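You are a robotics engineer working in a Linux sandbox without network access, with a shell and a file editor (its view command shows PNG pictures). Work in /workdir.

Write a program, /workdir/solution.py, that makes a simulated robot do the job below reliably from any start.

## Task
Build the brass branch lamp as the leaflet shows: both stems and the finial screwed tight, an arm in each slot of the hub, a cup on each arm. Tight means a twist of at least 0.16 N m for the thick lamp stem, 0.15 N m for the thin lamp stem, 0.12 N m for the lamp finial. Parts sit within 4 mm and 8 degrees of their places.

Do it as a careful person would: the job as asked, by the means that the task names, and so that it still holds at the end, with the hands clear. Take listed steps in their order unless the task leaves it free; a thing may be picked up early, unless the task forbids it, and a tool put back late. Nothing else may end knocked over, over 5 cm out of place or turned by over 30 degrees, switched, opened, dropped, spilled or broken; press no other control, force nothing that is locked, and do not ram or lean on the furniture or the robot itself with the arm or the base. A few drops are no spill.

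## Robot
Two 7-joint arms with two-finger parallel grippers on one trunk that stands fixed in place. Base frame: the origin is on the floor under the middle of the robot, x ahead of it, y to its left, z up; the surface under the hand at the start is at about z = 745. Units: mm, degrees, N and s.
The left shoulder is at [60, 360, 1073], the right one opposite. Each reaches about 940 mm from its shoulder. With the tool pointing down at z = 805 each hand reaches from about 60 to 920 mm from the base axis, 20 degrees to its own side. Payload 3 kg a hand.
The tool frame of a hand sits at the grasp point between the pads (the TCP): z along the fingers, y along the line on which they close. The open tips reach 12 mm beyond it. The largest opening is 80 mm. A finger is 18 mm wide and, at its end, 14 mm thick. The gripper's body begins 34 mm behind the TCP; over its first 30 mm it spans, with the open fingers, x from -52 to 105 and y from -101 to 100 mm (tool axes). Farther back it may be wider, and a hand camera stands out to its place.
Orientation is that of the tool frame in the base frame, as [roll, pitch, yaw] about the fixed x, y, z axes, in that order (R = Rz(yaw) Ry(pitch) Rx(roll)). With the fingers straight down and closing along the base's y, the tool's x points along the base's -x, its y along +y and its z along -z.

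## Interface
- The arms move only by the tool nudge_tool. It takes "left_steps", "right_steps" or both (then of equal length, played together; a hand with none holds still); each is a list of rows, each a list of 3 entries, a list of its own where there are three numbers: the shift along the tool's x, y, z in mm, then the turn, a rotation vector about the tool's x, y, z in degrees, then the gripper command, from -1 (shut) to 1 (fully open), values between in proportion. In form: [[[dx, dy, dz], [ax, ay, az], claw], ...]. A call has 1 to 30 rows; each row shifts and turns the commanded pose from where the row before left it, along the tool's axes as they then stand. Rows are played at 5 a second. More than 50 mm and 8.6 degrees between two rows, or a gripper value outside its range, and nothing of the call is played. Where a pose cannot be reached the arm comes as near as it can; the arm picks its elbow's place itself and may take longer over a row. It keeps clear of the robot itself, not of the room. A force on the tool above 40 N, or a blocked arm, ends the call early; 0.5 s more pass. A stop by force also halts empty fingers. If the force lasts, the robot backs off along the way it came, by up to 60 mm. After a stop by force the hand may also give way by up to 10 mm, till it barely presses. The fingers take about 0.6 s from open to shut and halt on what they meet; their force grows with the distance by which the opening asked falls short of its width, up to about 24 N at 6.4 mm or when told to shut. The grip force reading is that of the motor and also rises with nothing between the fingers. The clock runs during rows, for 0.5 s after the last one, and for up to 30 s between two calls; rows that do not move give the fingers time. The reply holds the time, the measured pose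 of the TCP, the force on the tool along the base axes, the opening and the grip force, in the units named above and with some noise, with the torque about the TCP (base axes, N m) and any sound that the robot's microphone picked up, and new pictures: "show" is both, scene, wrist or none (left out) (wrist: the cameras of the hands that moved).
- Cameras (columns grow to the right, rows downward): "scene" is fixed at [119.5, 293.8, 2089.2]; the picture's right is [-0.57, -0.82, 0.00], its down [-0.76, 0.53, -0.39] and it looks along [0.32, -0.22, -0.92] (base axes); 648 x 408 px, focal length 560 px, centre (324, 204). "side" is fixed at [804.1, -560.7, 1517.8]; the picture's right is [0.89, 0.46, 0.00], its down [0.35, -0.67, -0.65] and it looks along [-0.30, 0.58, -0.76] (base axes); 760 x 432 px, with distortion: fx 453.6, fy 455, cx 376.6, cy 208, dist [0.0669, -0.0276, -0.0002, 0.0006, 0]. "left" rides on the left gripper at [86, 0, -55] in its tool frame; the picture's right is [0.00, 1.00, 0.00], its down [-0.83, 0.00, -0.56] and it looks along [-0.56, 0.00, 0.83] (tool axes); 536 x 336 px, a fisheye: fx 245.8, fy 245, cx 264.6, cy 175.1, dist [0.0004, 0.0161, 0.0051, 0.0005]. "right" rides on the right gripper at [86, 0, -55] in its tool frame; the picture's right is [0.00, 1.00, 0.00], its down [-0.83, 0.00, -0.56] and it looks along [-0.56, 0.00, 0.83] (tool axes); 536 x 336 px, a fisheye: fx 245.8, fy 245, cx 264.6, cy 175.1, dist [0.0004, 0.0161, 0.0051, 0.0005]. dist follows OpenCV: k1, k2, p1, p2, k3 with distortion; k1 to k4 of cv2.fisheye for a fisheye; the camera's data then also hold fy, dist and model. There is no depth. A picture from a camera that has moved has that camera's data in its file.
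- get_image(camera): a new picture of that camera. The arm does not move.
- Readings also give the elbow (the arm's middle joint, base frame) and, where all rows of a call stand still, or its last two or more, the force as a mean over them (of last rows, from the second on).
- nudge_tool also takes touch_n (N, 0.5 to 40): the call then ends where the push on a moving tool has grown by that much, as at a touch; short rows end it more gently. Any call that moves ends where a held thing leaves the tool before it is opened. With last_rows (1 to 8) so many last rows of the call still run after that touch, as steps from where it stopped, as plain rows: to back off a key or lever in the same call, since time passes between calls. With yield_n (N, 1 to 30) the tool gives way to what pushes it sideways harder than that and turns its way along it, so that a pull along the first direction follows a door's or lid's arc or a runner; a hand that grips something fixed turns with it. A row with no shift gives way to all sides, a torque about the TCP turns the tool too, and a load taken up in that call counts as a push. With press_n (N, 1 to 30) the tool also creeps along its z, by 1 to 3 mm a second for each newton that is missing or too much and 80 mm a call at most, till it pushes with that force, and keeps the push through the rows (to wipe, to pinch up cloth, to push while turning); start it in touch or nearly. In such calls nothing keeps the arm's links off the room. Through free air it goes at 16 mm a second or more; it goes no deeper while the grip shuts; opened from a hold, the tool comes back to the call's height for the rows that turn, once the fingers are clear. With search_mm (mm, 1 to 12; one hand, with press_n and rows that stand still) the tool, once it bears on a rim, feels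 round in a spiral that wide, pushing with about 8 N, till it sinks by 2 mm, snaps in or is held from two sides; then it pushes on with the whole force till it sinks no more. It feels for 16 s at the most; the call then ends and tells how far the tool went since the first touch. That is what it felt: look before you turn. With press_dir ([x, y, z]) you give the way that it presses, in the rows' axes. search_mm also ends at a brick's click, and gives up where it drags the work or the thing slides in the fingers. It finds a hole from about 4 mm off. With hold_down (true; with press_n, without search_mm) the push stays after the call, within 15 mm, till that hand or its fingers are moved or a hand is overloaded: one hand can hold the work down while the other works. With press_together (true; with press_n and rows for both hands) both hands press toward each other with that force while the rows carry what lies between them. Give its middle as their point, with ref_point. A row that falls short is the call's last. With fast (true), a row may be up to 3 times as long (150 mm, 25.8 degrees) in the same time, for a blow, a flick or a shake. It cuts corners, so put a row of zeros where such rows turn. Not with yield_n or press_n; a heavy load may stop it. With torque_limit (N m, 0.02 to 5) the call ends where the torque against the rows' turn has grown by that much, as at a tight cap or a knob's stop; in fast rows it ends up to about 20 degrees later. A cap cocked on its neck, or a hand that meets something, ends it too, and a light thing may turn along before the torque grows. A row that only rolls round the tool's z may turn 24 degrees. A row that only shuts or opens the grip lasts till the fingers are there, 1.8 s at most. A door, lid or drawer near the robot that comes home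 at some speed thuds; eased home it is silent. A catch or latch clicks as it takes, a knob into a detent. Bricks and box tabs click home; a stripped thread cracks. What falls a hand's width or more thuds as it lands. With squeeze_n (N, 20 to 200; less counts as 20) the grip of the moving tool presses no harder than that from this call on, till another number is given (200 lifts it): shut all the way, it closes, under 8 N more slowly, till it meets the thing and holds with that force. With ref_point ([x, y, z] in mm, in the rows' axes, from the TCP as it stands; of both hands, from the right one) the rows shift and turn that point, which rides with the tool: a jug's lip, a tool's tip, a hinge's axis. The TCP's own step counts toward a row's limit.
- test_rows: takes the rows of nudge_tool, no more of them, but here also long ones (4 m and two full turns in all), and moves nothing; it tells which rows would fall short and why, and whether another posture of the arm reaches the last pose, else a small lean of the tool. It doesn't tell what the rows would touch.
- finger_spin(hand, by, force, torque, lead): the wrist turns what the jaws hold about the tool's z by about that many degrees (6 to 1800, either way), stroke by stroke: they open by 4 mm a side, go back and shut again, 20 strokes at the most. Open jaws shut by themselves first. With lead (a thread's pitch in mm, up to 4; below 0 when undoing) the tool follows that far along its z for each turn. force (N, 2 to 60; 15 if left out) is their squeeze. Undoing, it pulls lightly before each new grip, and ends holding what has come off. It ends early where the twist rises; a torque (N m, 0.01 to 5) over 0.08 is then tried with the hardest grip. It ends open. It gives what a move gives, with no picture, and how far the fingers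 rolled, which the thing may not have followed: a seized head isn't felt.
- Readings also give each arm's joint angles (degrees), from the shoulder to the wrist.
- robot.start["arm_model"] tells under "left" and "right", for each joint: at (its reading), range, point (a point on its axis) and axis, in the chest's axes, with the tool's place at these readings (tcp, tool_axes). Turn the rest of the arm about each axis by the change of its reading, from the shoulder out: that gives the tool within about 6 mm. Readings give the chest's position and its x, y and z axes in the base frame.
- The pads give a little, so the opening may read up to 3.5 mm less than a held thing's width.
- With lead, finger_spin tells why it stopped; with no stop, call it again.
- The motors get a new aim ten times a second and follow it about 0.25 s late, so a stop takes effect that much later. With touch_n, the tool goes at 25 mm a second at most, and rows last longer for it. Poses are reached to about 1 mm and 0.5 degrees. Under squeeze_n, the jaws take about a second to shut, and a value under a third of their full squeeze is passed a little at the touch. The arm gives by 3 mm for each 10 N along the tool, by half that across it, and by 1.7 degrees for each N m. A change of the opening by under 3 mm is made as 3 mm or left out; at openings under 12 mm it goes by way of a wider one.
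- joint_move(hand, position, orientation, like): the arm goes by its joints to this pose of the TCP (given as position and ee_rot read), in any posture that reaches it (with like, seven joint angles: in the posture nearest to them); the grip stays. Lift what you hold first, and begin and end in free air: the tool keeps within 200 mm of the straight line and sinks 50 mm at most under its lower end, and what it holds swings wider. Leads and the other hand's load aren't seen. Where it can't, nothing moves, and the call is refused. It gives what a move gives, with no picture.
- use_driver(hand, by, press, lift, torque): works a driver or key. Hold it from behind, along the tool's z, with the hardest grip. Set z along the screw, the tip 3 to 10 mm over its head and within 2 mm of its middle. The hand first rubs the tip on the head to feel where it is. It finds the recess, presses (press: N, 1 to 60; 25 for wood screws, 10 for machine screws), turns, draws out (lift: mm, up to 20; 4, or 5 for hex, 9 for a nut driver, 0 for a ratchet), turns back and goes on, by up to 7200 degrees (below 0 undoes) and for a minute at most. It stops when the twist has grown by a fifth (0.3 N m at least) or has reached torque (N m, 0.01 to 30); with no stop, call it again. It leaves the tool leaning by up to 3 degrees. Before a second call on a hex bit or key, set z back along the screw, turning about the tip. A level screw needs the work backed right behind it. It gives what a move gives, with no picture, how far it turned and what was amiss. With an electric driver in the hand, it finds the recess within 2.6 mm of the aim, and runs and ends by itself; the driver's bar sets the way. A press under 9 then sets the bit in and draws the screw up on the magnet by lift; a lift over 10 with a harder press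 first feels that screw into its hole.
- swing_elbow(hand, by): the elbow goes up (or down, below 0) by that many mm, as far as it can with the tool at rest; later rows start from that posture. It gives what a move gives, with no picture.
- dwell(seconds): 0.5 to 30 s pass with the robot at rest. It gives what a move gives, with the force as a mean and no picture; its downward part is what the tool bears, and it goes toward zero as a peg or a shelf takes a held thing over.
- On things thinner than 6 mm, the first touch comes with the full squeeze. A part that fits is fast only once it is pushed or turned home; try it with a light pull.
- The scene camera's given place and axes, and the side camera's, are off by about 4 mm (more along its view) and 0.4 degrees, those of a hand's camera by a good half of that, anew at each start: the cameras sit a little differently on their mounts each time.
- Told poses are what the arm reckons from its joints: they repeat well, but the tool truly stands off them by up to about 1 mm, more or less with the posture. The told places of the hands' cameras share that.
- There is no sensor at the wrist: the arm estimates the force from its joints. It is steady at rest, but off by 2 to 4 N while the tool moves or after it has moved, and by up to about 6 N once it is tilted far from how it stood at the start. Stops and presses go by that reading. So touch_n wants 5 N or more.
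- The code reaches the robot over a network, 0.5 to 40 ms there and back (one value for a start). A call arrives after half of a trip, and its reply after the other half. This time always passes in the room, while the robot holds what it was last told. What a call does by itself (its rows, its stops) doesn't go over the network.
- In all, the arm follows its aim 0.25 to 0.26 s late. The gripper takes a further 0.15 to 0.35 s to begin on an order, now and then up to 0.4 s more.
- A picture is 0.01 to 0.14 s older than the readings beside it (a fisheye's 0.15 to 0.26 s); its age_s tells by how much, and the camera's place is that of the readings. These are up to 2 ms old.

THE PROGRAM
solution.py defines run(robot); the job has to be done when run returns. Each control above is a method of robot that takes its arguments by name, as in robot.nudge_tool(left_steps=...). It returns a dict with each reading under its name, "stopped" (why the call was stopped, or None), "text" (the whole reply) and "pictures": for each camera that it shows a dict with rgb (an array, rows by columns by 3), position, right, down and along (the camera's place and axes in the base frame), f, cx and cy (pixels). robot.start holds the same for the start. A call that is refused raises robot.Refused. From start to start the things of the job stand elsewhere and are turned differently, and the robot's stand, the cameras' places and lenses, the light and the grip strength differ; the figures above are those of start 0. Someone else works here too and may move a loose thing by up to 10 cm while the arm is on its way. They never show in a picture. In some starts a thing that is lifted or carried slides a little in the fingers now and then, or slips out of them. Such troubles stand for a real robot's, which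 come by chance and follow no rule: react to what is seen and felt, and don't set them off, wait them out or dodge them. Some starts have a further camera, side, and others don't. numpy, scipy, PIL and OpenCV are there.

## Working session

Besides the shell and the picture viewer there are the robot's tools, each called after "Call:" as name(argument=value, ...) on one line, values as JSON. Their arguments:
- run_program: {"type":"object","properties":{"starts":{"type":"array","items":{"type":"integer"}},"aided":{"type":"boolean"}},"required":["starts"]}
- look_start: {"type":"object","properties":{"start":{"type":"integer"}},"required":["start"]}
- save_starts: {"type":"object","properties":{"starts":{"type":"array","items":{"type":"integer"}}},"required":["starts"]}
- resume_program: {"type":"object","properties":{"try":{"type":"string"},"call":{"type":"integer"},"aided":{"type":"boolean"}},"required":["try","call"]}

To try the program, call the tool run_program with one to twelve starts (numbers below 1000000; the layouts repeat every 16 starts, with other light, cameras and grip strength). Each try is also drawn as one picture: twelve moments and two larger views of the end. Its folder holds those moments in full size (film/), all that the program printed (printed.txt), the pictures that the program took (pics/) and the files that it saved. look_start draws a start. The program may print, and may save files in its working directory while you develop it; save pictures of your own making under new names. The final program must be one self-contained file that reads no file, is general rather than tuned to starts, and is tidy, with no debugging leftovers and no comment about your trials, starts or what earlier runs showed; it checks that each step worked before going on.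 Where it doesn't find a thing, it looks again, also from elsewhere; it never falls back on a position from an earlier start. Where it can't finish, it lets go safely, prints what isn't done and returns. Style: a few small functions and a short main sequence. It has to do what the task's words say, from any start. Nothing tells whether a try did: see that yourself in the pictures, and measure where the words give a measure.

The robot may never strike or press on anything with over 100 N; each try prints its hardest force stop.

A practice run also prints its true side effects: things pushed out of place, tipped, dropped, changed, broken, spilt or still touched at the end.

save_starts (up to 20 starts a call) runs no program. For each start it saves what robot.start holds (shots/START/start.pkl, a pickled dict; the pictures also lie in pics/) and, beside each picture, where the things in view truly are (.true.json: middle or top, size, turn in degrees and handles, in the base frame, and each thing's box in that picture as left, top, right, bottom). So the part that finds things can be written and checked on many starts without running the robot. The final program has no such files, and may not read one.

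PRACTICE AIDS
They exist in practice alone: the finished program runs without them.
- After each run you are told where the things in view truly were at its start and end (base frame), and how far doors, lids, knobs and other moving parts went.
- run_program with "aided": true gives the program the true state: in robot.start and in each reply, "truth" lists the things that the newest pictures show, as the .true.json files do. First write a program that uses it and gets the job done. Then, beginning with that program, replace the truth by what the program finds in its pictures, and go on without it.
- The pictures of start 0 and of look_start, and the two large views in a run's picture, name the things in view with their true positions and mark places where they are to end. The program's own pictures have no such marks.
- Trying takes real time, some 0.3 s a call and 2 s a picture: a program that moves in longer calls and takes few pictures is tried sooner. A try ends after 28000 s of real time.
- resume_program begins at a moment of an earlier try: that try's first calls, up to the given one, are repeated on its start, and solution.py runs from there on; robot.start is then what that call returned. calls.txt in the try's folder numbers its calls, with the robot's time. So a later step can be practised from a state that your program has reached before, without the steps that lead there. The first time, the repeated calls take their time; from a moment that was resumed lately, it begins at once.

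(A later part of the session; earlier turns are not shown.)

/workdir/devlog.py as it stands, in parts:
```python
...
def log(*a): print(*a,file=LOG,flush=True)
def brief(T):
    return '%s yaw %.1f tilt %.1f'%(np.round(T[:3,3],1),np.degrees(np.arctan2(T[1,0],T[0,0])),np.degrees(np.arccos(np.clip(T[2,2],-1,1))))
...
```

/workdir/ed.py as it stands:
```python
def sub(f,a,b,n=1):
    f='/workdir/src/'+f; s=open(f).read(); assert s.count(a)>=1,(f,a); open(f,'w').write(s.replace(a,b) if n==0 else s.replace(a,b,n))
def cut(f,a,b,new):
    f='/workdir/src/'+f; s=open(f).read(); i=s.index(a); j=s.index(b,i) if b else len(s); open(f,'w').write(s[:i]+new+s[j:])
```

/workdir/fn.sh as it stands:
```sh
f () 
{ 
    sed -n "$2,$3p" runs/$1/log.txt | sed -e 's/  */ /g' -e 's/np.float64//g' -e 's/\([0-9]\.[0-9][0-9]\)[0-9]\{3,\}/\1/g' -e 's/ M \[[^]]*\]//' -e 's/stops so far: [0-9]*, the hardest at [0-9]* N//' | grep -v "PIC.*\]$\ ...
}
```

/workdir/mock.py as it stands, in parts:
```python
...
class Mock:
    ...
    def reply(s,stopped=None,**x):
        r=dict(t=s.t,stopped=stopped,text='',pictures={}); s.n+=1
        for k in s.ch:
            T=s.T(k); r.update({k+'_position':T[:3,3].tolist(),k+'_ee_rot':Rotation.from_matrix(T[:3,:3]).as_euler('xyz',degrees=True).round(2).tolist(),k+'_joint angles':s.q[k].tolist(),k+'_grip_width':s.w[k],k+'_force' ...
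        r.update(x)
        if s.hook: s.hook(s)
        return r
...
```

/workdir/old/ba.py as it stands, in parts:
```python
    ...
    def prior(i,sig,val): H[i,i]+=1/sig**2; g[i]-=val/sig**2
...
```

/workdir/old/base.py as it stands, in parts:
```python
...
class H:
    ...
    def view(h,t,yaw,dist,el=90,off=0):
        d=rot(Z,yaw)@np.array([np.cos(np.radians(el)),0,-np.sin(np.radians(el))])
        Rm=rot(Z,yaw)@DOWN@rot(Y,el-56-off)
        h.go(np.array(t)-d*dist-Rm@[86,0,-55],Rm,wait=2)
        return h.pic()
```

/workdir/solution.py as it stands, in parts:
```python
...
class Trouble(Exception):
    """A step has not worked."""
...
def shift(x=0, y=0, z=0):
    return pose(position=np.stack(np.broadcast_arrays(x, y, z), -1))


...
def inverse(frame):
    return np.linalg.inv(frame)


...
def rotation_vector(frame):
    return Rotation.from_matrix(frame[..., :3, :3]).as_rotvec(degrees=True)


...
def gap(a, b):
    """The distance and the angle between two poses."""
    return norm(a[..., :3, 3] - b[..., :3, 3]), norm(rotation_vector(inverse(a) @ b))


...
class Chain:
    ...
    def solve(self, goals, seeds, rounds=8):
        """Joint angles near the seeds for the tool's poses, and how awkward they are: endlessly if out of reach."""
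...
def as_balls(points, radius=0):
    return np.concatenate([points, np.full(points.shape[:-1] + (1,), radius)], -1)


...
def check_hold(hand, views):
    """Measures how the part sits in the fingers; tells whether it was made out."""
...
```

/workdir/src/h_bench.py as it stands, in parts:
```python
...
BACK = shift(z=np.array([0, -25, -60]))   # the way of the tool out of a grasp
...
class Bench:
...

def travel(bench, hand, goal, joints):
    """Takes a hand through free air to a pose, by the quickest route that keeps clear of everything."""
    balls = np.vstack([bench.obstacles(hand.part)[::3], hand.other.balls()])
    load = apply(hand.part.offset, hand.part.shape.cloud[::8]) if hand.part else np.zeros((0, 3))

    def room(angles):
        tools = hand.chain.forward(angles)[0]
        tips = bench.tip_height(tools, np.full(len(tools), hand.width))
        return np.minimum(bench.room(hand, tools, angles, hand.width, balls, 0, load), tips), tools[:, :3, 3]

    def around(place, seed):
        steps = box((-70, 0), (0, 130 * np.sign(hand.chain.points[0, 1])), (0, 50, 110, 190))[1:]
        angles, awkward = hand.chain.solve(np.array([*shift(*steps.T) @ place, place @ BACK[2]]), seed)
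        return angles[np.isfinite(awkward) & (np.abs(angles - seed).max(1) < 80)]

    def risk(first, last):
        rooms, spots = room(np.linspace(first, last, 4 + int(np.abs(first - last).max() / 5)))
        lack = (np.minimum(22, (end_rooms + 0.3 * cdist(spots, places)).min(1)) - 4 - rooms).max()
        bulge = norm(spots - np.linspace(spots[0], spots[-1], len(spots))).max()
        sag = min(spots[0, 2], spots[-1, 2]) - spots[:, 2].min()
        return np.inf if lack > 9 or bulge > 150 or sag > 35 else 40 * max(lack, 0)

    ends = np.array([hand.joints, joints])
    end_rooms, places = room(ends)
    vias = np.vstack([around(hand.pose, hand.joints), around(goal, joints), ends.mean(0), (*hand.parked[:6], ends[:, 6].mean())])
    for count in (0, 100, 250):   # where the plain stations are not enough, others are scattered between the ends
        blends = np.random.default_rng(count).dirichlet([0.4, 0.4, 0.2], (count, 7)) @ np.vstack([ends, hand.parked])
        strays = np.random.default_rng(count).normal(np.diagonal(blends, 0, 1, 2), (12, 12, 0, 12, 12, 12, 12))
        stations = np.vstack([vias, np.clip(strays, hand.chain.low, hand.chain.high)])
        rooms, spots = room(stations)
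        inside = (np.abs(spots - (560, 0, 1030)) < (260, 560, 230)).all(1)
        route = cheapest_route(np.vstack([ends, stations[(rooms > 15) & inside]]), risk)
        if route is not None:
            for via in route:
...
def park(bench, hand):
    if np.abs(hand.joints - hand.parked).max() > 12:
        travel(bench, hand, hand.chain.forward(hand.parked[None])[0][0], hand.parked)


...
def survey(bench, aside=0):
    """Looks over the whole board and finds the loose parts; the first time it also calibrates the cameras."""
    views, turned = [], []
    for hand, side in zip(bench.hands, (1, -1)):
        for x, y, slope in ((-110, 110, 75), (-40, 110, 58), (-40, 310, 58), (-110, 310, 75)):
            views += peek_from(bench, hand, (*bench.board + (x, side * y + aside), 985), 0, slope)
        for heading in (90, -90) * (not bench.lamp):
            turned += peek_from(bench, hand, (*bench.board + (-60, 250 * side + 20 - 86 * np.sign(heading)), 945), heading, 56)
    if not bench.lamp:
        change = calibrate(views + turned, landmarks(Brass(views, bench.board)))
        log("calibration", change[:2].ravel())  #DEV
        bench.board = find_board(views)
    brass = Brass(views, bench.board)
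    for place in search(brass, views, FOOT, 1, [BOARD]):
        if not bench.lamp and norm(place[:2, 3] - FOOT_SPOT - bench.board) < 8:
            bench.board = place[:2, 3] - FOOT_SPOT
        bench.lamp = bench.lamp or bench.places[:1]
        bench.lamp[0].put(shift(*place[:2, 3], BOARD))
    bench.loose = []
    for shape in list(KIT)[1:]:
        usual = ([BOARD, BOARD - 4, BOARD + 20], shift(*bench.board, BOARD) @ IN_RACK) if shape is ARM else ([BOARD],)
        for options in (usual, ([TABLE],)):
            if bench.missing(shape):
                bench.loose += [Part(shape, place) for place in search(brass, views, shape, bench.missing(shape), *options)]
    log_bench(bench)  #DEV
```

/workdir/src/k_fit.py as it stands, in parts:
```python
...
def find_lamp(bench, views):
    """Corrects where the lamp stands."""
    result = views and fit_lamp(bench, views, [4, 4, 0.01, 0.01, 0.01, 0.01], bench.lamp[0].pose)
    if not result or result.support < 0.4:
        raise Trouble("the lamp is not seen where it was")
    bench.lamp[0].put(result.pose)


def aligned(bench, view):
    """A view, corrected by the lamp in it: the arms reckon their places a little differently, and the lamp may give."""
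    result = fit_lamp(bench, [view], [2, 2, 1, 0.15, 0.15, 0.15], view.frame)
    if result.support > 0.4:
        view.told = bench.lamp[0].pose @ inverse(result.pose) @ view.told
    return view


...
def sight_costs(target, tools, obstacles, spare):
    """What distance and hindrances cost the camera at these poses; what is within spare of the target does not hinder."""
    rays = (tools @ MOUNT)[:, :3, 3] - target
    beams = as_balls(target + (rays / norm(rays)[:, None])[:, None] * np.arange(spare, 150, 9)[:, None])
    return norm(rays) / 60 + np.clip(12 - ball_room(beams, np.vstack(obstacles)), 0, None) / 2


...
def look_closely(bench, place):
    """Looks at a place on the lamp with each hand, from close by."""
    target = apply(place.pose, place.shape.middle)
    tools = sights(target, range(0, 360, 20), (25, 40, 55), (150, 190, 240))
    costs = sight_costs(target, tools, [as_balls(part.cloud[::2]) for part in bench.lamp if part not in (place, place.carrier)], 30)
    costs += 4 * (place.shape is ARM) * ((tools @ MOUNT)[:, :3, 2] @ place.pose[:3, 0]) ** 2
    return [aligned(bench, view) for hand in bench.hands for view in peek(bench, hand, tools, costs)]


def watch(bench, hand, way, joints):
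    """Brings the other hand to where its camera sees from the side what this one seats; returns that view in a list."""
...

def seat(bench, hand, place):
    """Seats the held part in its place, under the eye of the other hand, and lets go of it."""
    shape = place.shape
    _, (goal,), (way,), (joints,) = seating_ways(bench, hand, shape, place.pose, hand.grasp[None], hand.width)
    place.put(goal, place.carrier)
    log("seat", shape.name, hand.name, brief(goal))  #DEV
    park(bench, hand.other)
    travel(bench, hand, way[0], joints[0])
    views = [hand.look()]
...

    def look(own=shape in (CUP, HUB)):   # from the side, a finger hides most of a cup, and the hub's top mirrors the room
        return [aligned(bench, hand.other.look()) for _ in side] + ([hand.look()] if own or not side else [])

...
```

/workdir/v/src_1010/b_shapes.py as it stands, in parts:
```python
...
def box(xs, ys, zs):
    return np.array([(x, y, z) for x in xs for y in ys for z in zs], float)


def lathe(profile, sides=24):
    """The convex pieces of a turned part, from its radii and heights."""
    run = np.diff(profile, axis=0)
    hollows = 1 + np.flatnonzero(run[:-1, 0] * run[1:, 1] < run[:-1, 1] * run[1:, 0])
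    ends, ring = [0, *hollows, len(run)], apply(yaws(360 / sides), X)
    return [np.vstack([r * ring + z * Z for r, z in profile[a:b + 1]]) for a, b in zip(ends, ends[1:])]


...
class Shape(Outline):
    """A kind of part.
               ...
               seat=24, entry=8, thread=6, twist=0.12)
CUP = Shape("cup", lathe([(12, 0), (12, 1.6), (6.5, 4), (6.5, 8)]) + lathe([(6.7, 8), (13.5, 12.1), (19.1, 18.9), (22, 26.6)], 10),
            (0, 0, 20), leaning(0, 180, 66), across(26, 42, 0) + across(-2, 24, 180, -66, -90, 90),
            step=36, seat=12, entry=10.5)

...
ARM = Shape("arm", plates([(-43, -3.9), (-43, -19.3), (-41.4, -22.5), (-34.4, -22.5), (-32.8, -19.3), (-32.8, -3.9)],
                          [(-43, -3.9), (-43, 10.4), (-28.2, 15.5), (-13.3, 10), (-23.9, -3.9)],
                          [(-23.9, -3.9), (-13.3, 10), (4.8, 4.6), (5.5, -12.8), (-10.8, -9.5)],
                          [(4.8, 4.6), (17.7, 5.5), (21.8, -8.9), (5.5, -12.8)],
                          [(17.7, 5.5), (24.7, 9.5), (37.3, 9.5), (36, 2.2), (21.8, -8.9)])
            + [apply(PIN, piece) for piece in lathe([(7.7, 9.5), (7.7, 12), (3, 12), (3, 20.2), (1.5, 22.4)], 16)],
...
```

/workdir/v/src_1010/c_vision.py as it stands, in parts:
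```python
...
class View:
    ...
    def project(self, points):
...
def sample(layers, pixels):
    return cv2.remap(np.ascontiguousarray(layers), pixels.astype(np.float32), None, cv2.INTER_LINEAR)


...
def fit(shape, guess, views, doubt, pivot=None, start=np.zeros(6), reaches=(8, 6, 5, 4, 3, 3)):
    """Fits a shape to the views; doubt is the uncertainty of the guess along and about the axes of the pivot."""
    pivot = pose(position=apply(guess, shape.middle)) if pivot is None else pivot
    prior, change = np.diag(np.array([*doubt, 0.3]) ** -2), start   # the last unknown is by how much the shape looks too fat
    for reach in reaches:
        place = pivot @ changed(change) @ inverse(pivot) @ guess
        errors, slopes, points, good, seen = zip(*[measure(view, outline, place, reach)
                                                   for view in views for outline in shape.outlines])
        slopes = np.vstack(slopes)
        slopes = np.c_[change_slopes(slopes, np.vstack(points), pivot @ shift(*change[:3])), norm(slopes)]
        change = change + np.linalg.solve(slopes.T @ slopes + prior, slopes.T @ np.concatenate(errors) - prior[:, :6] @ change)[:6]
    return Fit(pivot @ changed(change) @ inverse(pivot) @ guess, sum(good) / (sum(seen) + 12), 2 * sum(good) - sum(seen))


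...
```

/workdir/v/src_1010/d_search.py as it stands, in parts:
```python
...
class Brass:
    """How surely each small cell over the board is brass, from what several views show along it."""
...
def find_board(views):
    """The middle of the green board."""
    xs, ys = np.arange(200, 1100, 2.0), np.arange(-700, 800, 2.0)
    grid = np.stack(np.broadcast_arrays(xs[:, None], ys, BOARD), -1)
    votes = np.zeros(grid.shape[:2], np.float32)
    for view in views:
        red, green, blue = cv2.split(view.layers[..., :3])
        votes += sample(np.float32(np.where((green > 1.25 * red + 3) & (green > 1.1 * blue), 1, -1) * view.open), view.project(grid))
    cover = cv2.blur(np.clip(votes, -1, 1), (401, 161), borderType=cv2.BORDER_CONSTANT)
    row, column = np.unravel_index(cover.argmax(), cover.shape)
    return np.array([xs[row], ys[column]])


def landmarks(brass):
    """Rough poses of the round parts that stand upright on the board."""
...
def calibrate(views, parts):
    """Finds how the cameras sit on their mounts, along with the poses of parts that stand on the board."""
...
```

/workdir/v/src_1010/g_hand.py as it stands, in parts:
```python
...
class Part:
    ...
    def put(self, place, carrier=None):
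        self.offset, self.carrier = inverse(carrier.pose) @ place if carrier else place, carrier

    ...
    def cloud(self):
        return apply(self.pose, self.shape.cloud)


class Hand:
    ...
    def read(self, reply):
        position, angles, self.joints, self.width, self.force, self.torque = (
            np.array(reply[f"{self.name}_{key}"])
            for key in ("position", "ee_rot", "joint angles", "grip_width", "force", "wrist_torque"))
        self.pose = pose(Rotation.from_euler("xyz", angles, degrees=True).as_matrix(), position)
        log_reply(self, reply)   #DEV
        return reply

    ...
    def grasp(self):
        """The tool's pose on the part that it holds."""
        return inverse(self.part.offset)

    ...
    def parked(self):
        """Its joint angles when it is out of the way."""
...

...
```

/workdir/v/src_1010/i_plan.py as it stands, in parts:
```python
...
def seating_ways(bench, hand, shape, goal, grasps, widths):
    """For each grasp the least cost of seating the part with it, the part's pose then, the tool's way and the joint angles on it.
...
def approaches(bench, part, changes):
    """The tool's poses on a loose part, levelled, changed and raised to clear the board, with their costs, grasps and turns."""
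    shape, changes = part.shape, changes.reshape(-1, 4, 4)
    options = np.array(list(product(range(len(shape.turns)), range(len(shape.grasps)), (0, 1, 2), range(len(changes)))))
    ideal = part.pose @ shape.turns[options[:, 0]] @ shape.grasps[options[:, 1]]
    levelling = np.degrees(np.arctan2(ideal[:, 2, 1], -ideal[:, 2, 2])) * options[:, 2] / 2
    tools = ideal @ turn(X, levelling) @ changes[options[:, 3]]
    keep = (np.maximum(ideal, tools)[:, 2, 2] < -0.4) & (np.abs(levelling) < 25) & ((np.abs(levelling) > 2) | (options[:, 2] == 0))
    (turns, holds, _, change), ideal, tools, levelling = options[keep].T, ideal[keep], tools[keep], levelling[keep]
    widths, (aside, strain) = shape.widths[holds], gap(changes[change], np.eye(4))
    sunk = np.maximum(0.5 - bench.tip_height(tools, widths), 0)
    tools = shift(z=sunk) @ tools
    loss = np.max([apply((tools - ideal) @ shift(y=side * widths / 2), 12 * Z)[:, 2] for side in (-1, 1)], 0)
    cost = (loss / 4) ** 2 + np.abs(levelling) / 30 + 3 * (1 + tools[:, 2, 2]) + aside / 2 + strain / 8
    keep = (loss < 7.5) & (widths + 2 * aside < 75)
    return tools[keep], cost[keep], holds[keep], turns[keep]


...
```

```bash
cd /workdir; cat > /tmp/e3.py <<'EOF'
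from ed import *
sub('h_bench.py','''        change = calibrate(views + turned, landmarks(Brass(views, bench.board)))
        log("calibration", change[:2].ravel())  #DEV
''','''        calibrate(views + turned, landmarks(Brass(views, bench.board)))
        log("calibration", [(hand.camera_error[:3, 3], rotation_vector(hand.camera_error)) for hand in bench.hands])  #DEV
''')
sub('g_hand.py','''        position, angles, self.joints, self.width, self.force, self.torque = (
            np.array(reply[f"{self.name}_{key}"])
            for key in ("position", "ee_rot", "joint angles", "grip_width", "force", "wrist_torque"))
''','''        position, angles, self.joints, self.width, self.force = (
            np.array(reply[f"{self.name}_{key}"]) for key in ("position", "ee_rot", "joint angles", "grip_width", "force"))
        self.torque = np.array(reply[f"{self.name}_wrist_torque"])  #DEV
''')
sub('b_shapes.py','''CUP = Shape("cup", lathe([(12, 0), (12, 1.6), (6.5, 4), (6.5, 8)]) + lathe([(6.7, 8), (13.5, 12.1), (19.1, 18.9), (22, 26.6)], 10),
''','''CUP = Shape("cup", lathe([(12, 0), (12, 1.6), (6.5, 4), (6.5, 8)])
            + lathe([(6.7, 8), (13.5, 12.1), (19.1, 18.9), (22, 26.6)], 10),
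''')
sub('c_vision.py','''        change = change + np.linalg.solve(slopes.T @ slopes + prior, slopes.T @ np.concatenate(errors) - prior[:, :6] @ change)[:6]
''','''        pull = slopes.T @ np.concatenate(errors) - prior[:, :6] @ change
        change = change + np.linalg.solve(slopes.T @ slopes + prior, pull)[:6]
''')
sub('d_search.py','''        votes += sample(np.float32(np.where((green > 1.25 * red + 3) & (green > 1.1 * blue), 1, -1) * view.open), view.project(grid))
''','''        baize = (green > 1.25 * red + 3) & (green > 1.1 * blue)
        votes += sample(np.float32(np.where(baize, 1, -1) * view.open), view.project(grid))
''')
sub('i_plan.py','''    keep = (np.maximum(ideal, tools)[:, 2, 2] < -0.4) & (np.abs(levelling) < 25) & ((np.abs(levelling) > 2) | (options[:, 2] == 0))
''','''    distinct = (np.abs(levelling) > 2) | (options[:, 2] == 0)
    keep = (np.maximum(ideal, tools)[:, 2, 2] < -0.4) & (np.abs(levelling) < 25) & distinct
''')
sub('k_fit.py','''    costs = sight_costs(target, tools, [as_balls(part.cloud[::2]) for part in bench.lamp if part not in (place, place.carrier)], 30)
''','''    others = [as_balls(part.cloud[::2]) for part in bench.lamp if part not in (place, place.carrier)]
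    costs = sight_costs(target, tools, others, 30)
''')
cut('k_fit.py','def seat(bench, hand, place):','    def look(own=','''def present(bench, hand, place):
    """Brings the held part near its place, and the other hand to watch; returns the goal as seen, the way and the side views."""
    _, (goal,), (way,), (joints,) = seating_ways(bench, hand, place.shape, place.pose, hand.grasp[None], hand.width)
    place.put(goal, place.carrier)
    log("seat", place.shape.name, hand.name, brief(goal))  #DEV
    park(bench, hand.other)
    travel(bench, hand, way[0], joints[0])
    views = [hand.look()]
    find_lamp(bench, views)
    check_hold(hand, views)
    side = [aligned(bench, view) for view in watch(bench, hand, way, joints)]
    if not check_hold(hand, views + side) or gap(goal @ hand.grasp, way[2])[1] > 12:
        raise Trouble(f"the {place.shape.name} has slid in the fingers")
    carrier = place.carrier.pose
    if place.shape is CUP:   # an arm has play in its slot
        carrier = fit(ARM, carrier, views + side, [0.4, 0.4, 0.4, 0.5, 0.7, 1.5], carrier @ shift(*ARM.tip)).pose
        log("  arm at", (carrier - place.carrier.pose)[:3, 3], rotation_vector(inverse(place.carrier.pose) @ carrier))  #DEV
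    return carrier @ place.offset, way, side


def seat(bench, hand, place):
    """Seats the held part in its place, under the eye of the other hand, and lets go of it."""
    shape = place.shape
    goal, way, side = present(bench, hand, place)

''')
sub('h_bench.py','''def travel(bench, hand, goal, joints):
''','''def stations_near(hand, place, seed):
    """Joint angles, near the seed, for poses of the tool that lie a little way off this one."""
    steps = box((-70, 0), (0, 130 * np.sign(hand.chain.points[0, 1])), (0, 50, 110, 190))[1:]
    angles, awkward = hand.chain.solve(np.array([*shift(*steps.T) @ place, place @ BACK[2]]), seed)
    return angles[np.isfinite(awkward) & (np.abs(angles - seed).max(1) < 80)]


def travel(bench, hand, goal, joints):
''')
cut('h_bench.py','    def around(place, seed):','    def risk(first, last):','')
sub('h_bench.py','''    vias = np.vstack([around(hand.pose, hand.joints), around(goal, joints), ends.mean(0), (*hand.parked[:6], ends[:, 6].mean())])
''','''    vias = np.vstack([stations_near(hand, hand.pose, hand.joints), stations_near(hand, goal, joints),
                      ends.mean(0), (*hand.parked[:6], ends[:, 6].mean())])
''')
EOF
PYTHONPATH=. python3 /tmp/e3.py; python3 build.py final; python3 lint.py; bash alldiag.sh "0 7" "10 13"; grep -n "def insert" -B18 -A125 solution.py | sed -n 1,150p | cut -d- -f2- | tail -95
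```

```text
1704 lines
long fn travel 32
0 triple blanks
--- start 0 [671. 79.]
The lamp is built.
 sim 1241 cpu 49 {}
--- start 7 [671. 79.]
The lamp is built.
 sim 1300 cpu 54 {(421, 'l', 'arm'): -1.4}
--- start 10 [571. 29.]
The lamp is built.
 sim 1185 cpu 50 {}
--- start 13 [621. 129.]
The lamp is built.
 sim 1215 cpu 51 {}
        if sits(result, goal):
            return True
        if attempt == 2 or result.support < 0.45 or not close_on(hand, part, hand.hold):
            return False
        hand.part = part
        part.put(result.pose, hand)
        hand.go(rocked(part.shape, part.pose, 3 * (part.shape is ARM)) @ hand.grasp)


def snug(hand):
    """A last twist with the full grip, till the fingers slip; it also draws up the threads below."""
    opening = hand.opening
    hand.grip(0)
    hand.play(hand.aim @ turn(Z, np.arange(2, 15, 2)), still=2, torque_limit=0.6)
    hand.grip(opening)


def tighten(hand, shape, twist, least=0):
    """Turns the part between the fingers; tells whether, after at least so many degrees, the twist rose above that given."""
    turned = 0
    for margin in (1.5, 1.5, 1.5, 1.25, 1.1):   # a weak grip slips before the larger margin is reached
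        reply = hand.read(hand.robot.finger_spin(hand=hand.name, by=1440, force=15, torque=margin * twist, lead=1.25))
        hand.aim, hand.opening = hand.pose, float(hand.width)
        turned += abs(reply["fingers rolled"])
        if "rose to the torque" in reply["text"] and turned >= least:
            snug(hand)
            return True
        if "hold nothing" in reply["text"]:
            hand.grip(shape.widths[0] + 2 * PLAY)
            break
    return False


def screw(bench, hand, goal):
    """Screws the held part down its stud; tells whether it has become tight."""
    shape = release(hand).shape
    park(bench, hand.other)
    heading = np.degrees(np.arctan2(hand.pose[1, 1], hand.pose[0, 1])) - 90
    hand.move(pose(position=(*goal[:2, 3], hand.pose[2, 3])) @ turn(Z, heading) @ DOWN)
    return tighten(hand, shape, shape.twist, 600)


def present(bench, hand, place):
    """Brings the held part near its place, and the other hand to watch; returns the goal as seen, the way and the side views."""
    _, (goal,), (way,), (joints,) = seating_ways(bench, hand, place.shape, place.pose, hand.grasp[None], hand.width)
    place.put(goal, place.carrier)
    park(bench, hand.other)
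    travel(bench, hand, way[0], joints[0])
    views = [hand.look()]
    find_lamp(bench, views)
    check_hold(hand, views)
    side = [aligned(bench, view) for view in watch(bench, hand, way, joints)]
    if not check_hold(hand, views + side) or gap(goal @ hand.grasp, way[2])[1] > 12:
        raise Trouble(f"the {place.shape.name} has slid in the fingers")
    carrier = place.carrier.pose
    if place.shape is CUP:   # an arm has play in its slot
        carrier = fit(ARM, carrier, views + side, [0.4, 0.4, 0.4, 0.5, 0.7, 1.5], carrier @ shift(*ARM.tip)).pose
    return carrier @ place.offset, way, side


def seat(bench, hand, place):
    """Seats the held part in its place, under the eye of the other hand, and lets go of it."""
    shape = place.shape
    goal, way, side = present(bench, hand, place)

    def look(own=shape in (CUP, HUB)):   # from the side, a finger hides most of a cup, and the hub's top mirrors the room
        return [aligned(bench, hand.other.look()) for _ in side] + ([hand.look()] if own or not side else [])

    try:
        if not insert(hand, goal, look):
            raise Trouble(f"the {shape.name} does not go in")
    except Trouble:
        hand.feel(shift(z=(way[1] - hand.pose)[2, 3]) @ hand.aim, 5, 15)
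        hand.feel(way[0], 10, 12)
        raise
    seated = screw(bench, hand, goal) if shape.thread else settle(bench, hand, goal, bench.hands if side else [hand])
    if seated:
        bench.lamp.append(place)
    let_go(hand)
    if not seated:
        raise Trouble(f"the {shape.name} does not sit right")


# ---------------------------------------------------------------- the job

def free_hands(bench):
    """Backs the hands away from whatever they are close to, and sets down what they hold."""
    for hand in bench.hands:
        hand.play(still=2)
        if hand.empty:
            release(hand)
        balls = np.vstack([bench.obstacles(hand.part), hand.other.balls()])
        if hand.pose[2, 3] < BOARD + 40 or hand_room(hand.pose[None], hand.width, balls)[0] < 12:
            hand.feel(LIFT @ hand.aim if hand.part else hand.aim @ BACK[2], 10, 12)
    for hand in bench.hands:
```

```bash
cd /workdir; cp solution.py v/final_a.py; cp -r src v/src_final_a
```

```text
(no output)
```

Call:
run_program(starts=[100,101,102,103])

```text
start 100: the program ran to its end; ended at 1355 s after 624 calls; force stops 0; side effects: none; picture: runs/036_start100/film.png
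truly, at the start (base frame, mm): slotted lamp hub middle [597.0, -61.0, 764.0], turned 156.0 degrees; lamp arm middle [417.0, 283.0, 758.0], turned 120.0 degrees; lamp arm middle [486.0, 315.0, 778.0], turned 176.0 degrees; lamp arm middle [634.0, 333.0, 774.0], turned -40.0 degrees; lamp arm middle [462.0, 246.0, 758.0], turned -95.0 degrees; lamp arm middle [486.0, 149.0, 758.0], turned -150.0 degrees; wick cup middle [426.0, -167.0, 766.0], turned -157.0 degrees; wick cup middle [542.0, -149.0, 766.0], turned 69.0 degrees; wick cup middle [661.0, -164.0, 766.0], turned 123.0 degrees; wick cup middle [501.0, -271.0, 766.0], turned -90.0 degrees; wick cup middle [553.0, -232.0, 766.0], turned -76.0 degrees; top dish middle [522.0, 389.0, 765.0], turned 82.0 degrees; thick lamp stem middle [614.0, -272.0, 770.0], turned -52.0 degrees; thin lamp stem middle [531.0, -111.0, 800.0], turned -90.0 degrees; lamp finial middle [429.0, -47.0, 765.0], turned -178.0 degrees; lamp foot middle [591.0, 79.0, 773.0], turned -90.0 degrees
truly, at the end (base frame, mm): slotted lamp hub middle [592.0, 79.0, 856.0], turned 127.0 degrees; lamp arm middle [637.0, 113.0, 870.0], turned 37.0 degrees; lamp arm middle [535.0, 78.0, 870.0], turned -179.0 degrees; lamp arm middle [573.0, 133.0, 870.0], turned 109.0 degrees; lamp arm middle [575.0, 25.0, 870.0], turned -107.0 degrees; lamp arm middle [638.0, 47.0, 870.0], turned -35.0 degrees; wick cup middle [562.0, 165.0, 895.0], turned 146.0 degrees; wick cup middle [663.0, 134.0, 895.0], turned -9.0 degrees; wick cup middle [666.0, 27.0, 895.0], turned -88.0 degrees; wick cup middle [501.0, 77.0, 895.0], turned 55.0 degrees; wick cup middle [566.0, -8.0, 895.0], turned 20.0 degrees; top dish middle [592.0, 79.0, 941.0], turned 14.0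 degrees; thick lamp stem middle [592.0, 79.0, 830.0], turned -91.0 degrees; thin lamp stem middle [592.0, 79.0, 914.0], turned -114.0 degrees; lamp finial middle [592.0, 79.0, 977.0], turned -145.0 degrees; teacloth middle [595.0, 583.0, 768.0], its own corners [[562.0, 568.0, 745.0], [631.0, 512.0, 746.0], [675.0, 652.0, 746.0], [505.0, 635.0, 746.0]], 29% lying open
The lamp is built.

start 101: the program ran to its end; ended at 1366 s after 610 calls; force stops 0; side effects: none; picture: runs/036_start101/film.png
truly, at the start (base frame, mm): slotted lamp hub middle [600.0, -84.0, 764.0], turned -139.0 degrees; lamp arm middle [428.0, 395.0, 755.0], turned -134.0 degrees; lamp arm middle [506.0, 277.0, 776.0], turned -90.0 degrees; lamp arm middle [561.0, 277.0, 776.0], turned -90.0 degrees; lamp arm middle [468.0, 168.0, 758.0], turned -114.0 degrees; lamp arm middle [671.0, 277.0, 776.0], turned -90.0 degrees; wick cup middle [433.0, -257.0, 766.0], turned -170.0 degrees; wick cup middle [625.0, -272.0, 766.0], turned 94.0 degrees; wick cup middle [420.0, -146.0, 766.0], turned 34.0 degrees; wick cup middle [504.0, -216.0, 766.0], turned -180.0 degrees; wick cup middle [628.0, -164.0, 766.0], turned 180.0 degrees; top dish middle [541.0, 409.0, 765.0], turned -90.0 degrees; thick lamp stem middle [510.0, -165.0, 770.0], turned 64.0 degrees; thin lamp stem middle [463.0, -35.0, 765.0], turned 142.0 degrees; lamp finial middle [481.0, -105.0, 765.0], turned -9.0 degrees; lamp foot middle [591.0, 79.0, 773.0], turned -90.0 degrees
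truly, at the end (base frame, mm): slotted lamp hub middle [591.0, 80.0, 856.0], turned 126.0 degrees; lamp arm middle [573.0, 26.0, 870.0], turned -108.0 degrees; lamp arm middle [636.0, 47.0, 870.0], turned -36.0 degrees; lamp arm middle [573.0, 134.0, 870.0], turned 108.0 degrees; lamp arm middle [637.0, 113.0, 870.0], turned 36.0 degrees; lamp arm middle [534.0, 80.0, 870.0], turned -180.0 degrees; wick cup middle [563.0, -7.0, 895.0], turned 89.0 degrees; wick cup middle [500.0, 80.0, 895.0], turned -54.0 degrees; wick cup middle [563.0, 166.0, 895.0], turned 15.0 degrees; wick cup middle [664.0, 27.0, 895.0], turned 163.0 degrees; wick cup middle [664.0, 133.0, 895.0], turned 162.0 degrees; top dish middle [591.0, 80.0, 941.0], turned -22.0 degrees; thick lamp stem middle [590.0, 80.0, 830.0], turned 54.0 degrees; thin lamp stem middle [590.0, 80.0, 914.0], turned -61.0 degrees; lamp finial middle [590.0, 80.0, 977.0], turned 41.0 degrees; teacloth middle [595.0, 583.0, 768.0], its own corners [[562.0, 568.0, 745.0], [631.0, 512.0, 746.0], [675.0, 652.0, 746.0], [505.0, 635.0, 746.0]], 29% lying open
The lamp is built.

start 102: the program ran to its end; ended at 1343 s after 631 calls; force stops 0; side effects: none; picture: runs/036_start102/film.png
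truly, at the start (base frame, mm): slotted lamp hub middle [651.0, -122.0, 764.0], turned 92.0 degrees; lamp arm middle [458.0, 125.0, 754.0], turned -1.0 degrees; lamp arm middle [695.0, 320.0, 758.0], turned -4.0 degrees; lamp arm middle [474.0, 53.0, 758.0], turned -85.0 degrees; lamp arm middle [666.0, 227.0, 776.0], turned -90.0 degrees; lamp arm middle [721.0, 227.0, 776.0], turned -90.0 degrees; wick cup middle [462.0, -206.0, 766.0], turned 14.0 degrees; wick cup middle [591.0, -241.0, 766.0], turned -90.0 degrees; wick cup middle [703.0, -220.0, 766.0], turned 149.0 degrees; wick cup middle [472.0, -297.0, 766.0], turned -138.0 degrees; wick cup middle [631.0, -321.0, 766.0], turned -90.0 degrees; top dish middle [510.0, 380.0, 765.0], turned -16.0 degrees; thick lamp stem middle [555.0, -292.0, 770.0], turned 100.0 degrees; thin lamp stem middle [676.0, -336.0, 765.0], turned 110.0 degrees; lamp finial middle [525.0, -177.0, 765.0], turned 56.0 degrees; lamp foot middle [641.0, 29.0, 773.0], turned -90.0 degrees
truly, at the end (base frame, mm): slotted lamp hub middle [638.0, 32.0, 856.0], turned 130.0 degrees; lamp arm middle [581.0, 27.0, 870.0], turned -176.0 degrees; lamp arm middle [686.0, 2.0, 870.0], turned -32.0 degrees; lamp arm middle [624.0, -23.0, 870.0], turned -104.0 degrees; lamp arm middle [681.0, 68.0, 870.0], turned 40.0 degrees; lamp arm middle [616.0, 84.0, 870.0], turned 112.0 degrees; wick cup middle [603.0, 116.0, 895.0], turned 19.0 degrees; wick cup middle [616.0, -57.0, 895.0], turned -86.0 degrees; wick cup middle [547.0, 25.0, 895.0], turned 131.0 degrees; wick cup middle [707.0, 91.0, 895.0], turned -158.0 degrees; wick cup middle [715.0, -16.0, 895.0], turned -51.0 degrees; top dish middle [637.0, 32.0, 941.0], turned 46.0 degrees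; thick lamp stem middle [638.0, 32.0, 830.0], turned -90.0 degrees; thin lamp stem middle [638.0, 32.0, 914.0], turned -65.0 degrees; lamp finial middle [638.0, 32.0, 977.0], turned 23.0 degrees; teacloth middle [645.0, 533.0, 768.0], its own corners [[612.0, 518.0, 745.0], [681.0, 462.0, 746.0], [725.0, 602.0, 746.0], [555.0, 585.0, 746.0]], 29% lying open
The lamp is built.

start 103: the program ran to its end; ended at 1528 s after 725 calls; force stops 0; side effects: none; picture: runs/036_start103/film.png
truly, at the start (base frame, mm): slotted lamp hub middle [707.0, -79.0, 764.0], turned 45.0 degrees; lamp arm middle [514.0, 225.0, 755.0], turned 36.0 degrees; lamp arm middle [606.0, 277.0, 776.0], turned -90.0 degrees; lamp arm middle [528.0, 177.0, 758.0], turned -99.0 degrees; lamp arm middle [798.0, 431.0, 758.0], turned -140.0 degrees; lamp arm middle [814.0, 265.0, 758.0], turned 117.0 degrees; wick cup middle [535.0, -194.0, 766.0], turned 92.0 degrees; wick cup middle [641.0, -191.0, 766.0], turned -90.0 degrees; wick cup middle [729.0, -166.0, 766.0], turned -25.0 degrees; wick cup middle [564.0, -288.0, 766.0], turned 163.0 degrees; wick cup middle [689.0, -289.0, 766.0], turned -6.0 degrees; top dish middle [578.0, 436.0, 765.0], turned 50.0 degrees; thick lamp stem middle [637.0, -234.0, 770.0], turned 91.0 degrees; thin lamp stem middle [605.0, -42.0, 765.0], turned 45.0 degrees; lamp finial middle [609.0, -101.0, 765.0], turned 141.0 degrees; lamp foot middle [691.0, 79.0, 773.0], turned -90.0 degrees
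truly, at the end (base frame, mm): slotted lamp hub middle [648.0, 79.0, 856.0], turned -102.0 degrees; lamp arm middle [686.0, 38.0, 870.0], turned -48.0 degrees; lamp arm middle [641.0, 136.0, 870.0], turned 96.0 degrees; lamp arm middle [700.0, 103.0, 870.0], turned 24.0 degrees; lamp arm middle [620.0, 30.0, 870.0], turned -120.0 degrees; lamp arm middle [592.0, 91.0, 870.0], turned 168.0 degrees; wick cup middle [638.0, 170.0, 895.0], turned 68.0 degrees; wick cup middle [710.0, 13.0, 895.0], turned -31.0 degrees; wick cup middle [731.0, 117.0, 895.0], turned 151.0 degrees; wick cup middle [603.0, 0.0, 895.0], turned -68.0 degrees; wick cup middle [559.0, 98.0, 895.0], turned -174.0 degrees; top dish middle [648.0, 79.0, 941.0], turned 110.0 degrees; thick lamp stem middle [648.0, 80.0, 830.0], turned -91.0 degrees; thin lamp stem middle [648.0, 80.0, 914.0], turned -104.0 degrees; lamp finial middle [648.0, 80.0, 977.0], turned -151.0 degrees; teacloth middle [695.0, 583.0, 768.0], its own corners [[662.0, 568.0, 745.0], [731.0, 512.0, 746.0], [775.0, 652.0, 746.0], [605.0, 635.0, 746.0]], 29% lying open
Setback: the arm was not gripped
Setback: the arm was not gripped
The lamp is built.
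```

```bash
cd /workdir; ls runs/036_start103 | head; grep -n "finger_spin" runs/036_start10*/calls.txt | cut -c1-260 | head -14; cat runs/036_start103/printed.txt; ls runs/036_start103/film
```

```text
calls.txt
film
film.png
pics
printed.txt
solution.py
runs/036_start100/calls.txt:67:67 189.1 s finger_spin
runs/036_start100/calls.txt:133:133 339.3 s finger_spin
runs/036_start100/calls.txt:134:134 396.3 s finger_spin
runs/036_start100/calls.txt:204:204 565.1 s finger_spin
runs/036_start100/calls.txt:205:205 628.8 s finger_spin
runs/036_start100/calls.txt:206:206 674.8 s finger_spin
runs/036_start100/calls.txt:610:610 1334.5 s finger_spin
runs/036_start101/calls.txt:63:63 172.9 s finger_spin
runs/036_start101/calls.txt:64:64 199.5 s finger_spin
runs/036_start101/calls.txt:132:132 367.4 s finger_spin
runs/036_start101/calls.txt:133:133 414.1 s finger_spin
runs/036_start101/calls.txt:203:203 591.1 s finger_spin
runs/036_start101/calls.txt:204:204 654.5 s finger_spin
runs/036_start101/calls.txt:205:205 690.5 s finger_spin
Setback: the arm was not gripped
Setback: the arm was not gripped
The lamp is built.
00_0s.png
01_24s.png
02_69s.png
03_92s.png
04_120s.png
05_270s.png
06_387s.png
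07_673s.png
08_831s.png
09_1021s.png
10_1396s.png
11_1528s.png
```

View /workdir/runs/036_start103/film.png

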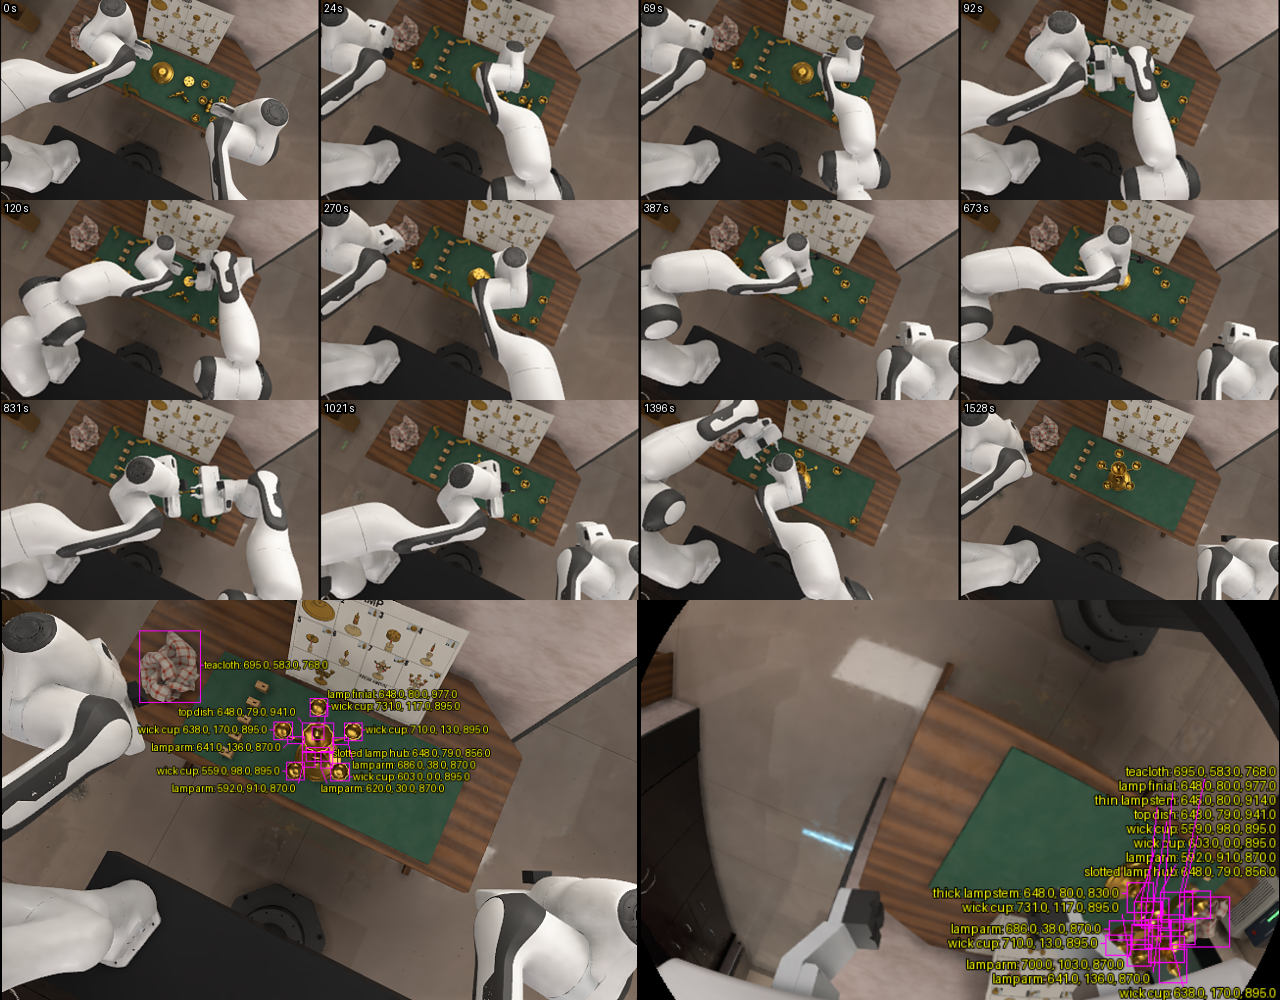

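```bash
cd /workdir; . ./fn.sh; for r in 029_start7 034_start44; do for n in $(grep -n "not gripped" runs/$r/log.txt | cut -d: -f1); do p=$(grep -n "^pick" runs/$r/log.txt | awk -F: -v n=$n '$1<n{m=$1} END{print m}'); f $r $p $n 170; echo; done; done; n=$(grep -n "not gripped" runs/029_start7/log.txt | tail -1 | cut -d: -f1); p=$(grep -n "^pick" runs/029_start7/log.txt | awk -F: -v n=$n '$1>n{print $1; exit}'); f 029_start7 $p $((p+18)) 170
```

```text
pick arm right hold 22 cost 29.5 [515.1 225.7 755.8] yaw 35.4 tilt 84.6
 #228 r t721.7 [ 543.1 20.9 1025.7] [-180.0, 14.2, -119.8] F [ 1.9 -0.5 0.2] w 79.8 0.1 q [ 35 8 2 119 8 40 -28] 
 #229 r t723.2 [458.1 103.9 868.3] [-175.8, -17.5, -56.9] F [ 0.3 -1.8 -1. ] w 79.8 0.2 q [ 51 28 2 111 -27 46 -52] 
 #230 r t724.9 [458.1 234.1 818.8] [-175.9, -17.3, -57.1] F [ 1.9 -0.5 0.6] w 79.8 0.0 q [ 58 50 2 80 -22 56 -50] 
 see support 0.86 moved ((3.23), (0.20))
 arm [511.9 225.3 756. ] yaw 35.5 tilt 84.5 | middle-truth [ 0.6 -0.6 0.8] true yaw 35.0 tilt 81
 #232 r t727.5 [463. 225.1 785.1] [-175.8, -17.3, -56.6] F [ 1.9 -1.3 -1.4] w 23.2 0.0 q [ 58 53 1 80 -24 53 -50] 
 #233 r t730.1 [469.2 219.7 760.9] [-175.8, -17.3, -56.6] F [ 0. -1.7 0. ] w 23.2 0.0 q [ 57 56 1 80 -24 51 -50] stopped in row 9 (right hand): the force on the tool chan
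 short 1.1 low True
 #234 r t731.3 [469.2 219.7 760.8] [-175.8, -17.3, -56.6] F [-0.1 -1.5 -0.2] w 0.0 16.2 q [ 57 56 1 80 -24 51 -50] 
 width 0.0 nominal 9.5
 #235 r t732.4 [469.1 219.9 761.1] [-175.8, -17.3, -56.6] F [-0.3 -1.1 0.3] w 14.0 0.1 q [ 57 55 1 80 -24 51 -50] 
 #236 r t733.5 [456.1 231.9 817.2] [-175.8, -17.3, -56.6] F [ 1.8 0.6 -0.9] w 14.0 0.0 q [ 58 50 2 81 -23 56 -50] 
TROUBLE the arm was not gripped

pick arm left hold 19 cost 31.7 [814. 265.5 758.2] yaw 117.1 tilt 90.0
 #456 r t1093.0 [ 487. -420.5 1070.2] [179.9, 0.3, -113.5] F [-0.1 -0.7 0.4] w 17.8 0.0 q [ -7 -20 -1 140 0 60 -74] 
 #457 l t1097.2 [812.7 351.7 875.9] [-179.7, 0.2, -166.9] F [ 2. -1.4 -2.3] w 80.0 0.0 q [ 1 50 0 72 1 58 13] 
 #458 l t1098.9 [812.6 222.2 826.5] [-180.0, 0.0, -166.9] F [ 0.5 -0.4 -1.2] w 80.0 0.0 q [10 57 0 66 0 57 24] 
 see support 0.92 moved ((2.23), (0.68))
 arm [812.1 266.6 758.5] yaw 117.7 tilt 90.0 | middle-truth [0.8 0.1 0.4] true yaw 118.0 tilt 90
 strained 68
 #460 l t1102.9 [811.2 223.1 789. ] [180.0, 0.0, -166.4] F [ 2.4 -0.5 -0.2] w 23.5 0.1 q [10 61 0 65 0 54 24] 
 #461 l t1105.0 [811.4 222.5 771.1] [180.0, 0.0, -166.4] F [ 1.8 -1.1 -0.8] w 23.5 0.1 q [10 63 0 64 0 53 24] stopped in row 8 (left hand): the force on the tool changed 
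 #462 l t1106.2 [811.5 222.6 771. ] [179.9, 0.0, -166.4] F [ 1.1 -1.4 -0.7] w 23.5 0.0 q [10 63 0 64 0 53 24] stopped in row 3 (left hand): the force on the tool changed 
 short 7.0 low True
 #463 l t1107.3 [811.5 222.6 830.4] [180.0, 0.0, -166.4] F [ 1.5 -0.2 -1.8] w 23.5 0.1 q [10 57 0 67 0 57 24] 
TROUBLE the arm was not gripped

pick arm left hold 23 cost 33.3 [426. 319.5 757.9] yaw -25.7 tilt 90.1
 #284 r t797.7 [ 487.7 -419.5 1070. ] [179.9, 0.3, -90.5] F [-0.9 1.4 1.1] w 79.9 0.2 q [ -6 -20 -2 140 0 60 -97] 
 #285 l t799.0 [581.3 304.9 950.4] [179.4, 10.7, 36.1] F [-1.8 1.4 2.4] w 18.2 0.1 q [ 4 9 0 125 9 54 -146] 
 #286 l t800.9 [401.5 368.8 825. ] [175.2, 11.9, 63.3] F [-0.4 -1.1 3.2] w 18.2 0.1 q [ 26 2 -26 162 39 22 -154] 
 see support 0.65 moved ((1.85), (1.45))
 arm [424.5 320.7 758. ] yaw -27.1 tilt 90.2 | middle-truth [0.1 1.5 0.9] true yaw -24.0 tilt 94
 #288 l t803.0 [401.4 361.4 791.3] [177.4, 11.6, 61.9] F [ 0.9 -1.3 2.1] w 24.1 0.1 q [ 30 11 -26 159 52 21 -163] 
 #289 l t805.7 [399.7 356.1 766.8] [177.4, 11.5, 61.9] F [-0.2 -1.1 3.1] w 24.1 0.1 q [ 28 17 -21 156 62 20 -171] stopped in row 9 (left hand): the force on the tool chan
 short 1.8 low True
 #290 l t806.8 [399.7 356.1 766.9] [177.4, 11.5, 61.9] F [-0.3 -1.6 2.4] w 0.0 25.8 q [ 28 17 -21 156 62 20 -171] 
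 width 0.0 nominal 9.5
 #291 l t807.9 [399.8 356.1 767. ] [177.9, 11.4, 62.0] F [-0.3 -2.1 2. ] w 13.9 0.1 q [ 28 17 -21 156 61 20 -170] 
 #292 l t809.0 [403.9 368. 825.3] [178.0, 11.4, 62.0] F [-0.4 -1.9 3.8] w 13.9 0.1 q [ 32 2 -32 162 32 24 -149] 
TROUBLE the arm was not gripped

pick arm left hold 51 cost 38.8 [811.8 266.1 758.2] yaw 117.2 tilt 90.0
 #492 r t1152.6 [ 487.4 -419.9 1070.7] [179.9, -0.1, -155.4] F [-0.6 -3.2 0.1] w 17.8 0.0 q [ -7 -20 -1 140 0 60 -32] 
 #493 l t1155.5 [817.2 305.1 825.8] [179.8, 0.1, -166.9] F [ 1. -0.5 -1.3] w 23.5 0.0 q [ 5 56 -1 69 0 56 17] 
 see support 0.92 moved ((0.54), (0.33))
 arm [812.1 266.6 758.3] yaw 117.5 tilt 90.1 | middle-truth [0.8 0.1 0.2] true yaw 118.0 tilt 90
 strained 64
 #495 l t1157.9 [817.2 303.9 792.4] [179.9, -0.3, -166.5] F [ 1. -0.4 -0.7] w 20.5 0.0 q [ 5 60 0 67 0 54 18] 
 #496 l t1160.3 [817.1 303.8 766. ] [179.9, -0.3, -166.5] F [ 1.4 0.4 -0.4] w 20.5 0.2 q [ 5 63 0 65 1 52 18] 
 short 1.3 low True
 #497 l t1161.4 [817. 303.8 765.9] [-179.6, -0.2, -166.5] F [ 1.3 0. -0.4] w 5.0 22.4 q [ 4 63 0 66 1 52 17] 
 width 5.0 nominal 6.0
 #498 l t1162.5 [816.5 304.1 800.4] [-179.7, -0.3, -166.5] F [ 1.4 -0.8 -2. ] w 5.0 21.5 q [ 4 58 0 68 1 54 17] 
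 hold arm support 0.95 268 change [ 2.5 -0.5 -1.4] [-4.5 -0.4 2.2]
 arm [802.9 267.9 795.3] yaw 103.5 tilt 90.6 | middle-truth [4.3 0.3 1.4] true yaw 102.0 tilt 89
handover left to hold 20 cost 21.3 [ 561. -190. 1080.] yaw 0.0 tilt 0.0
```

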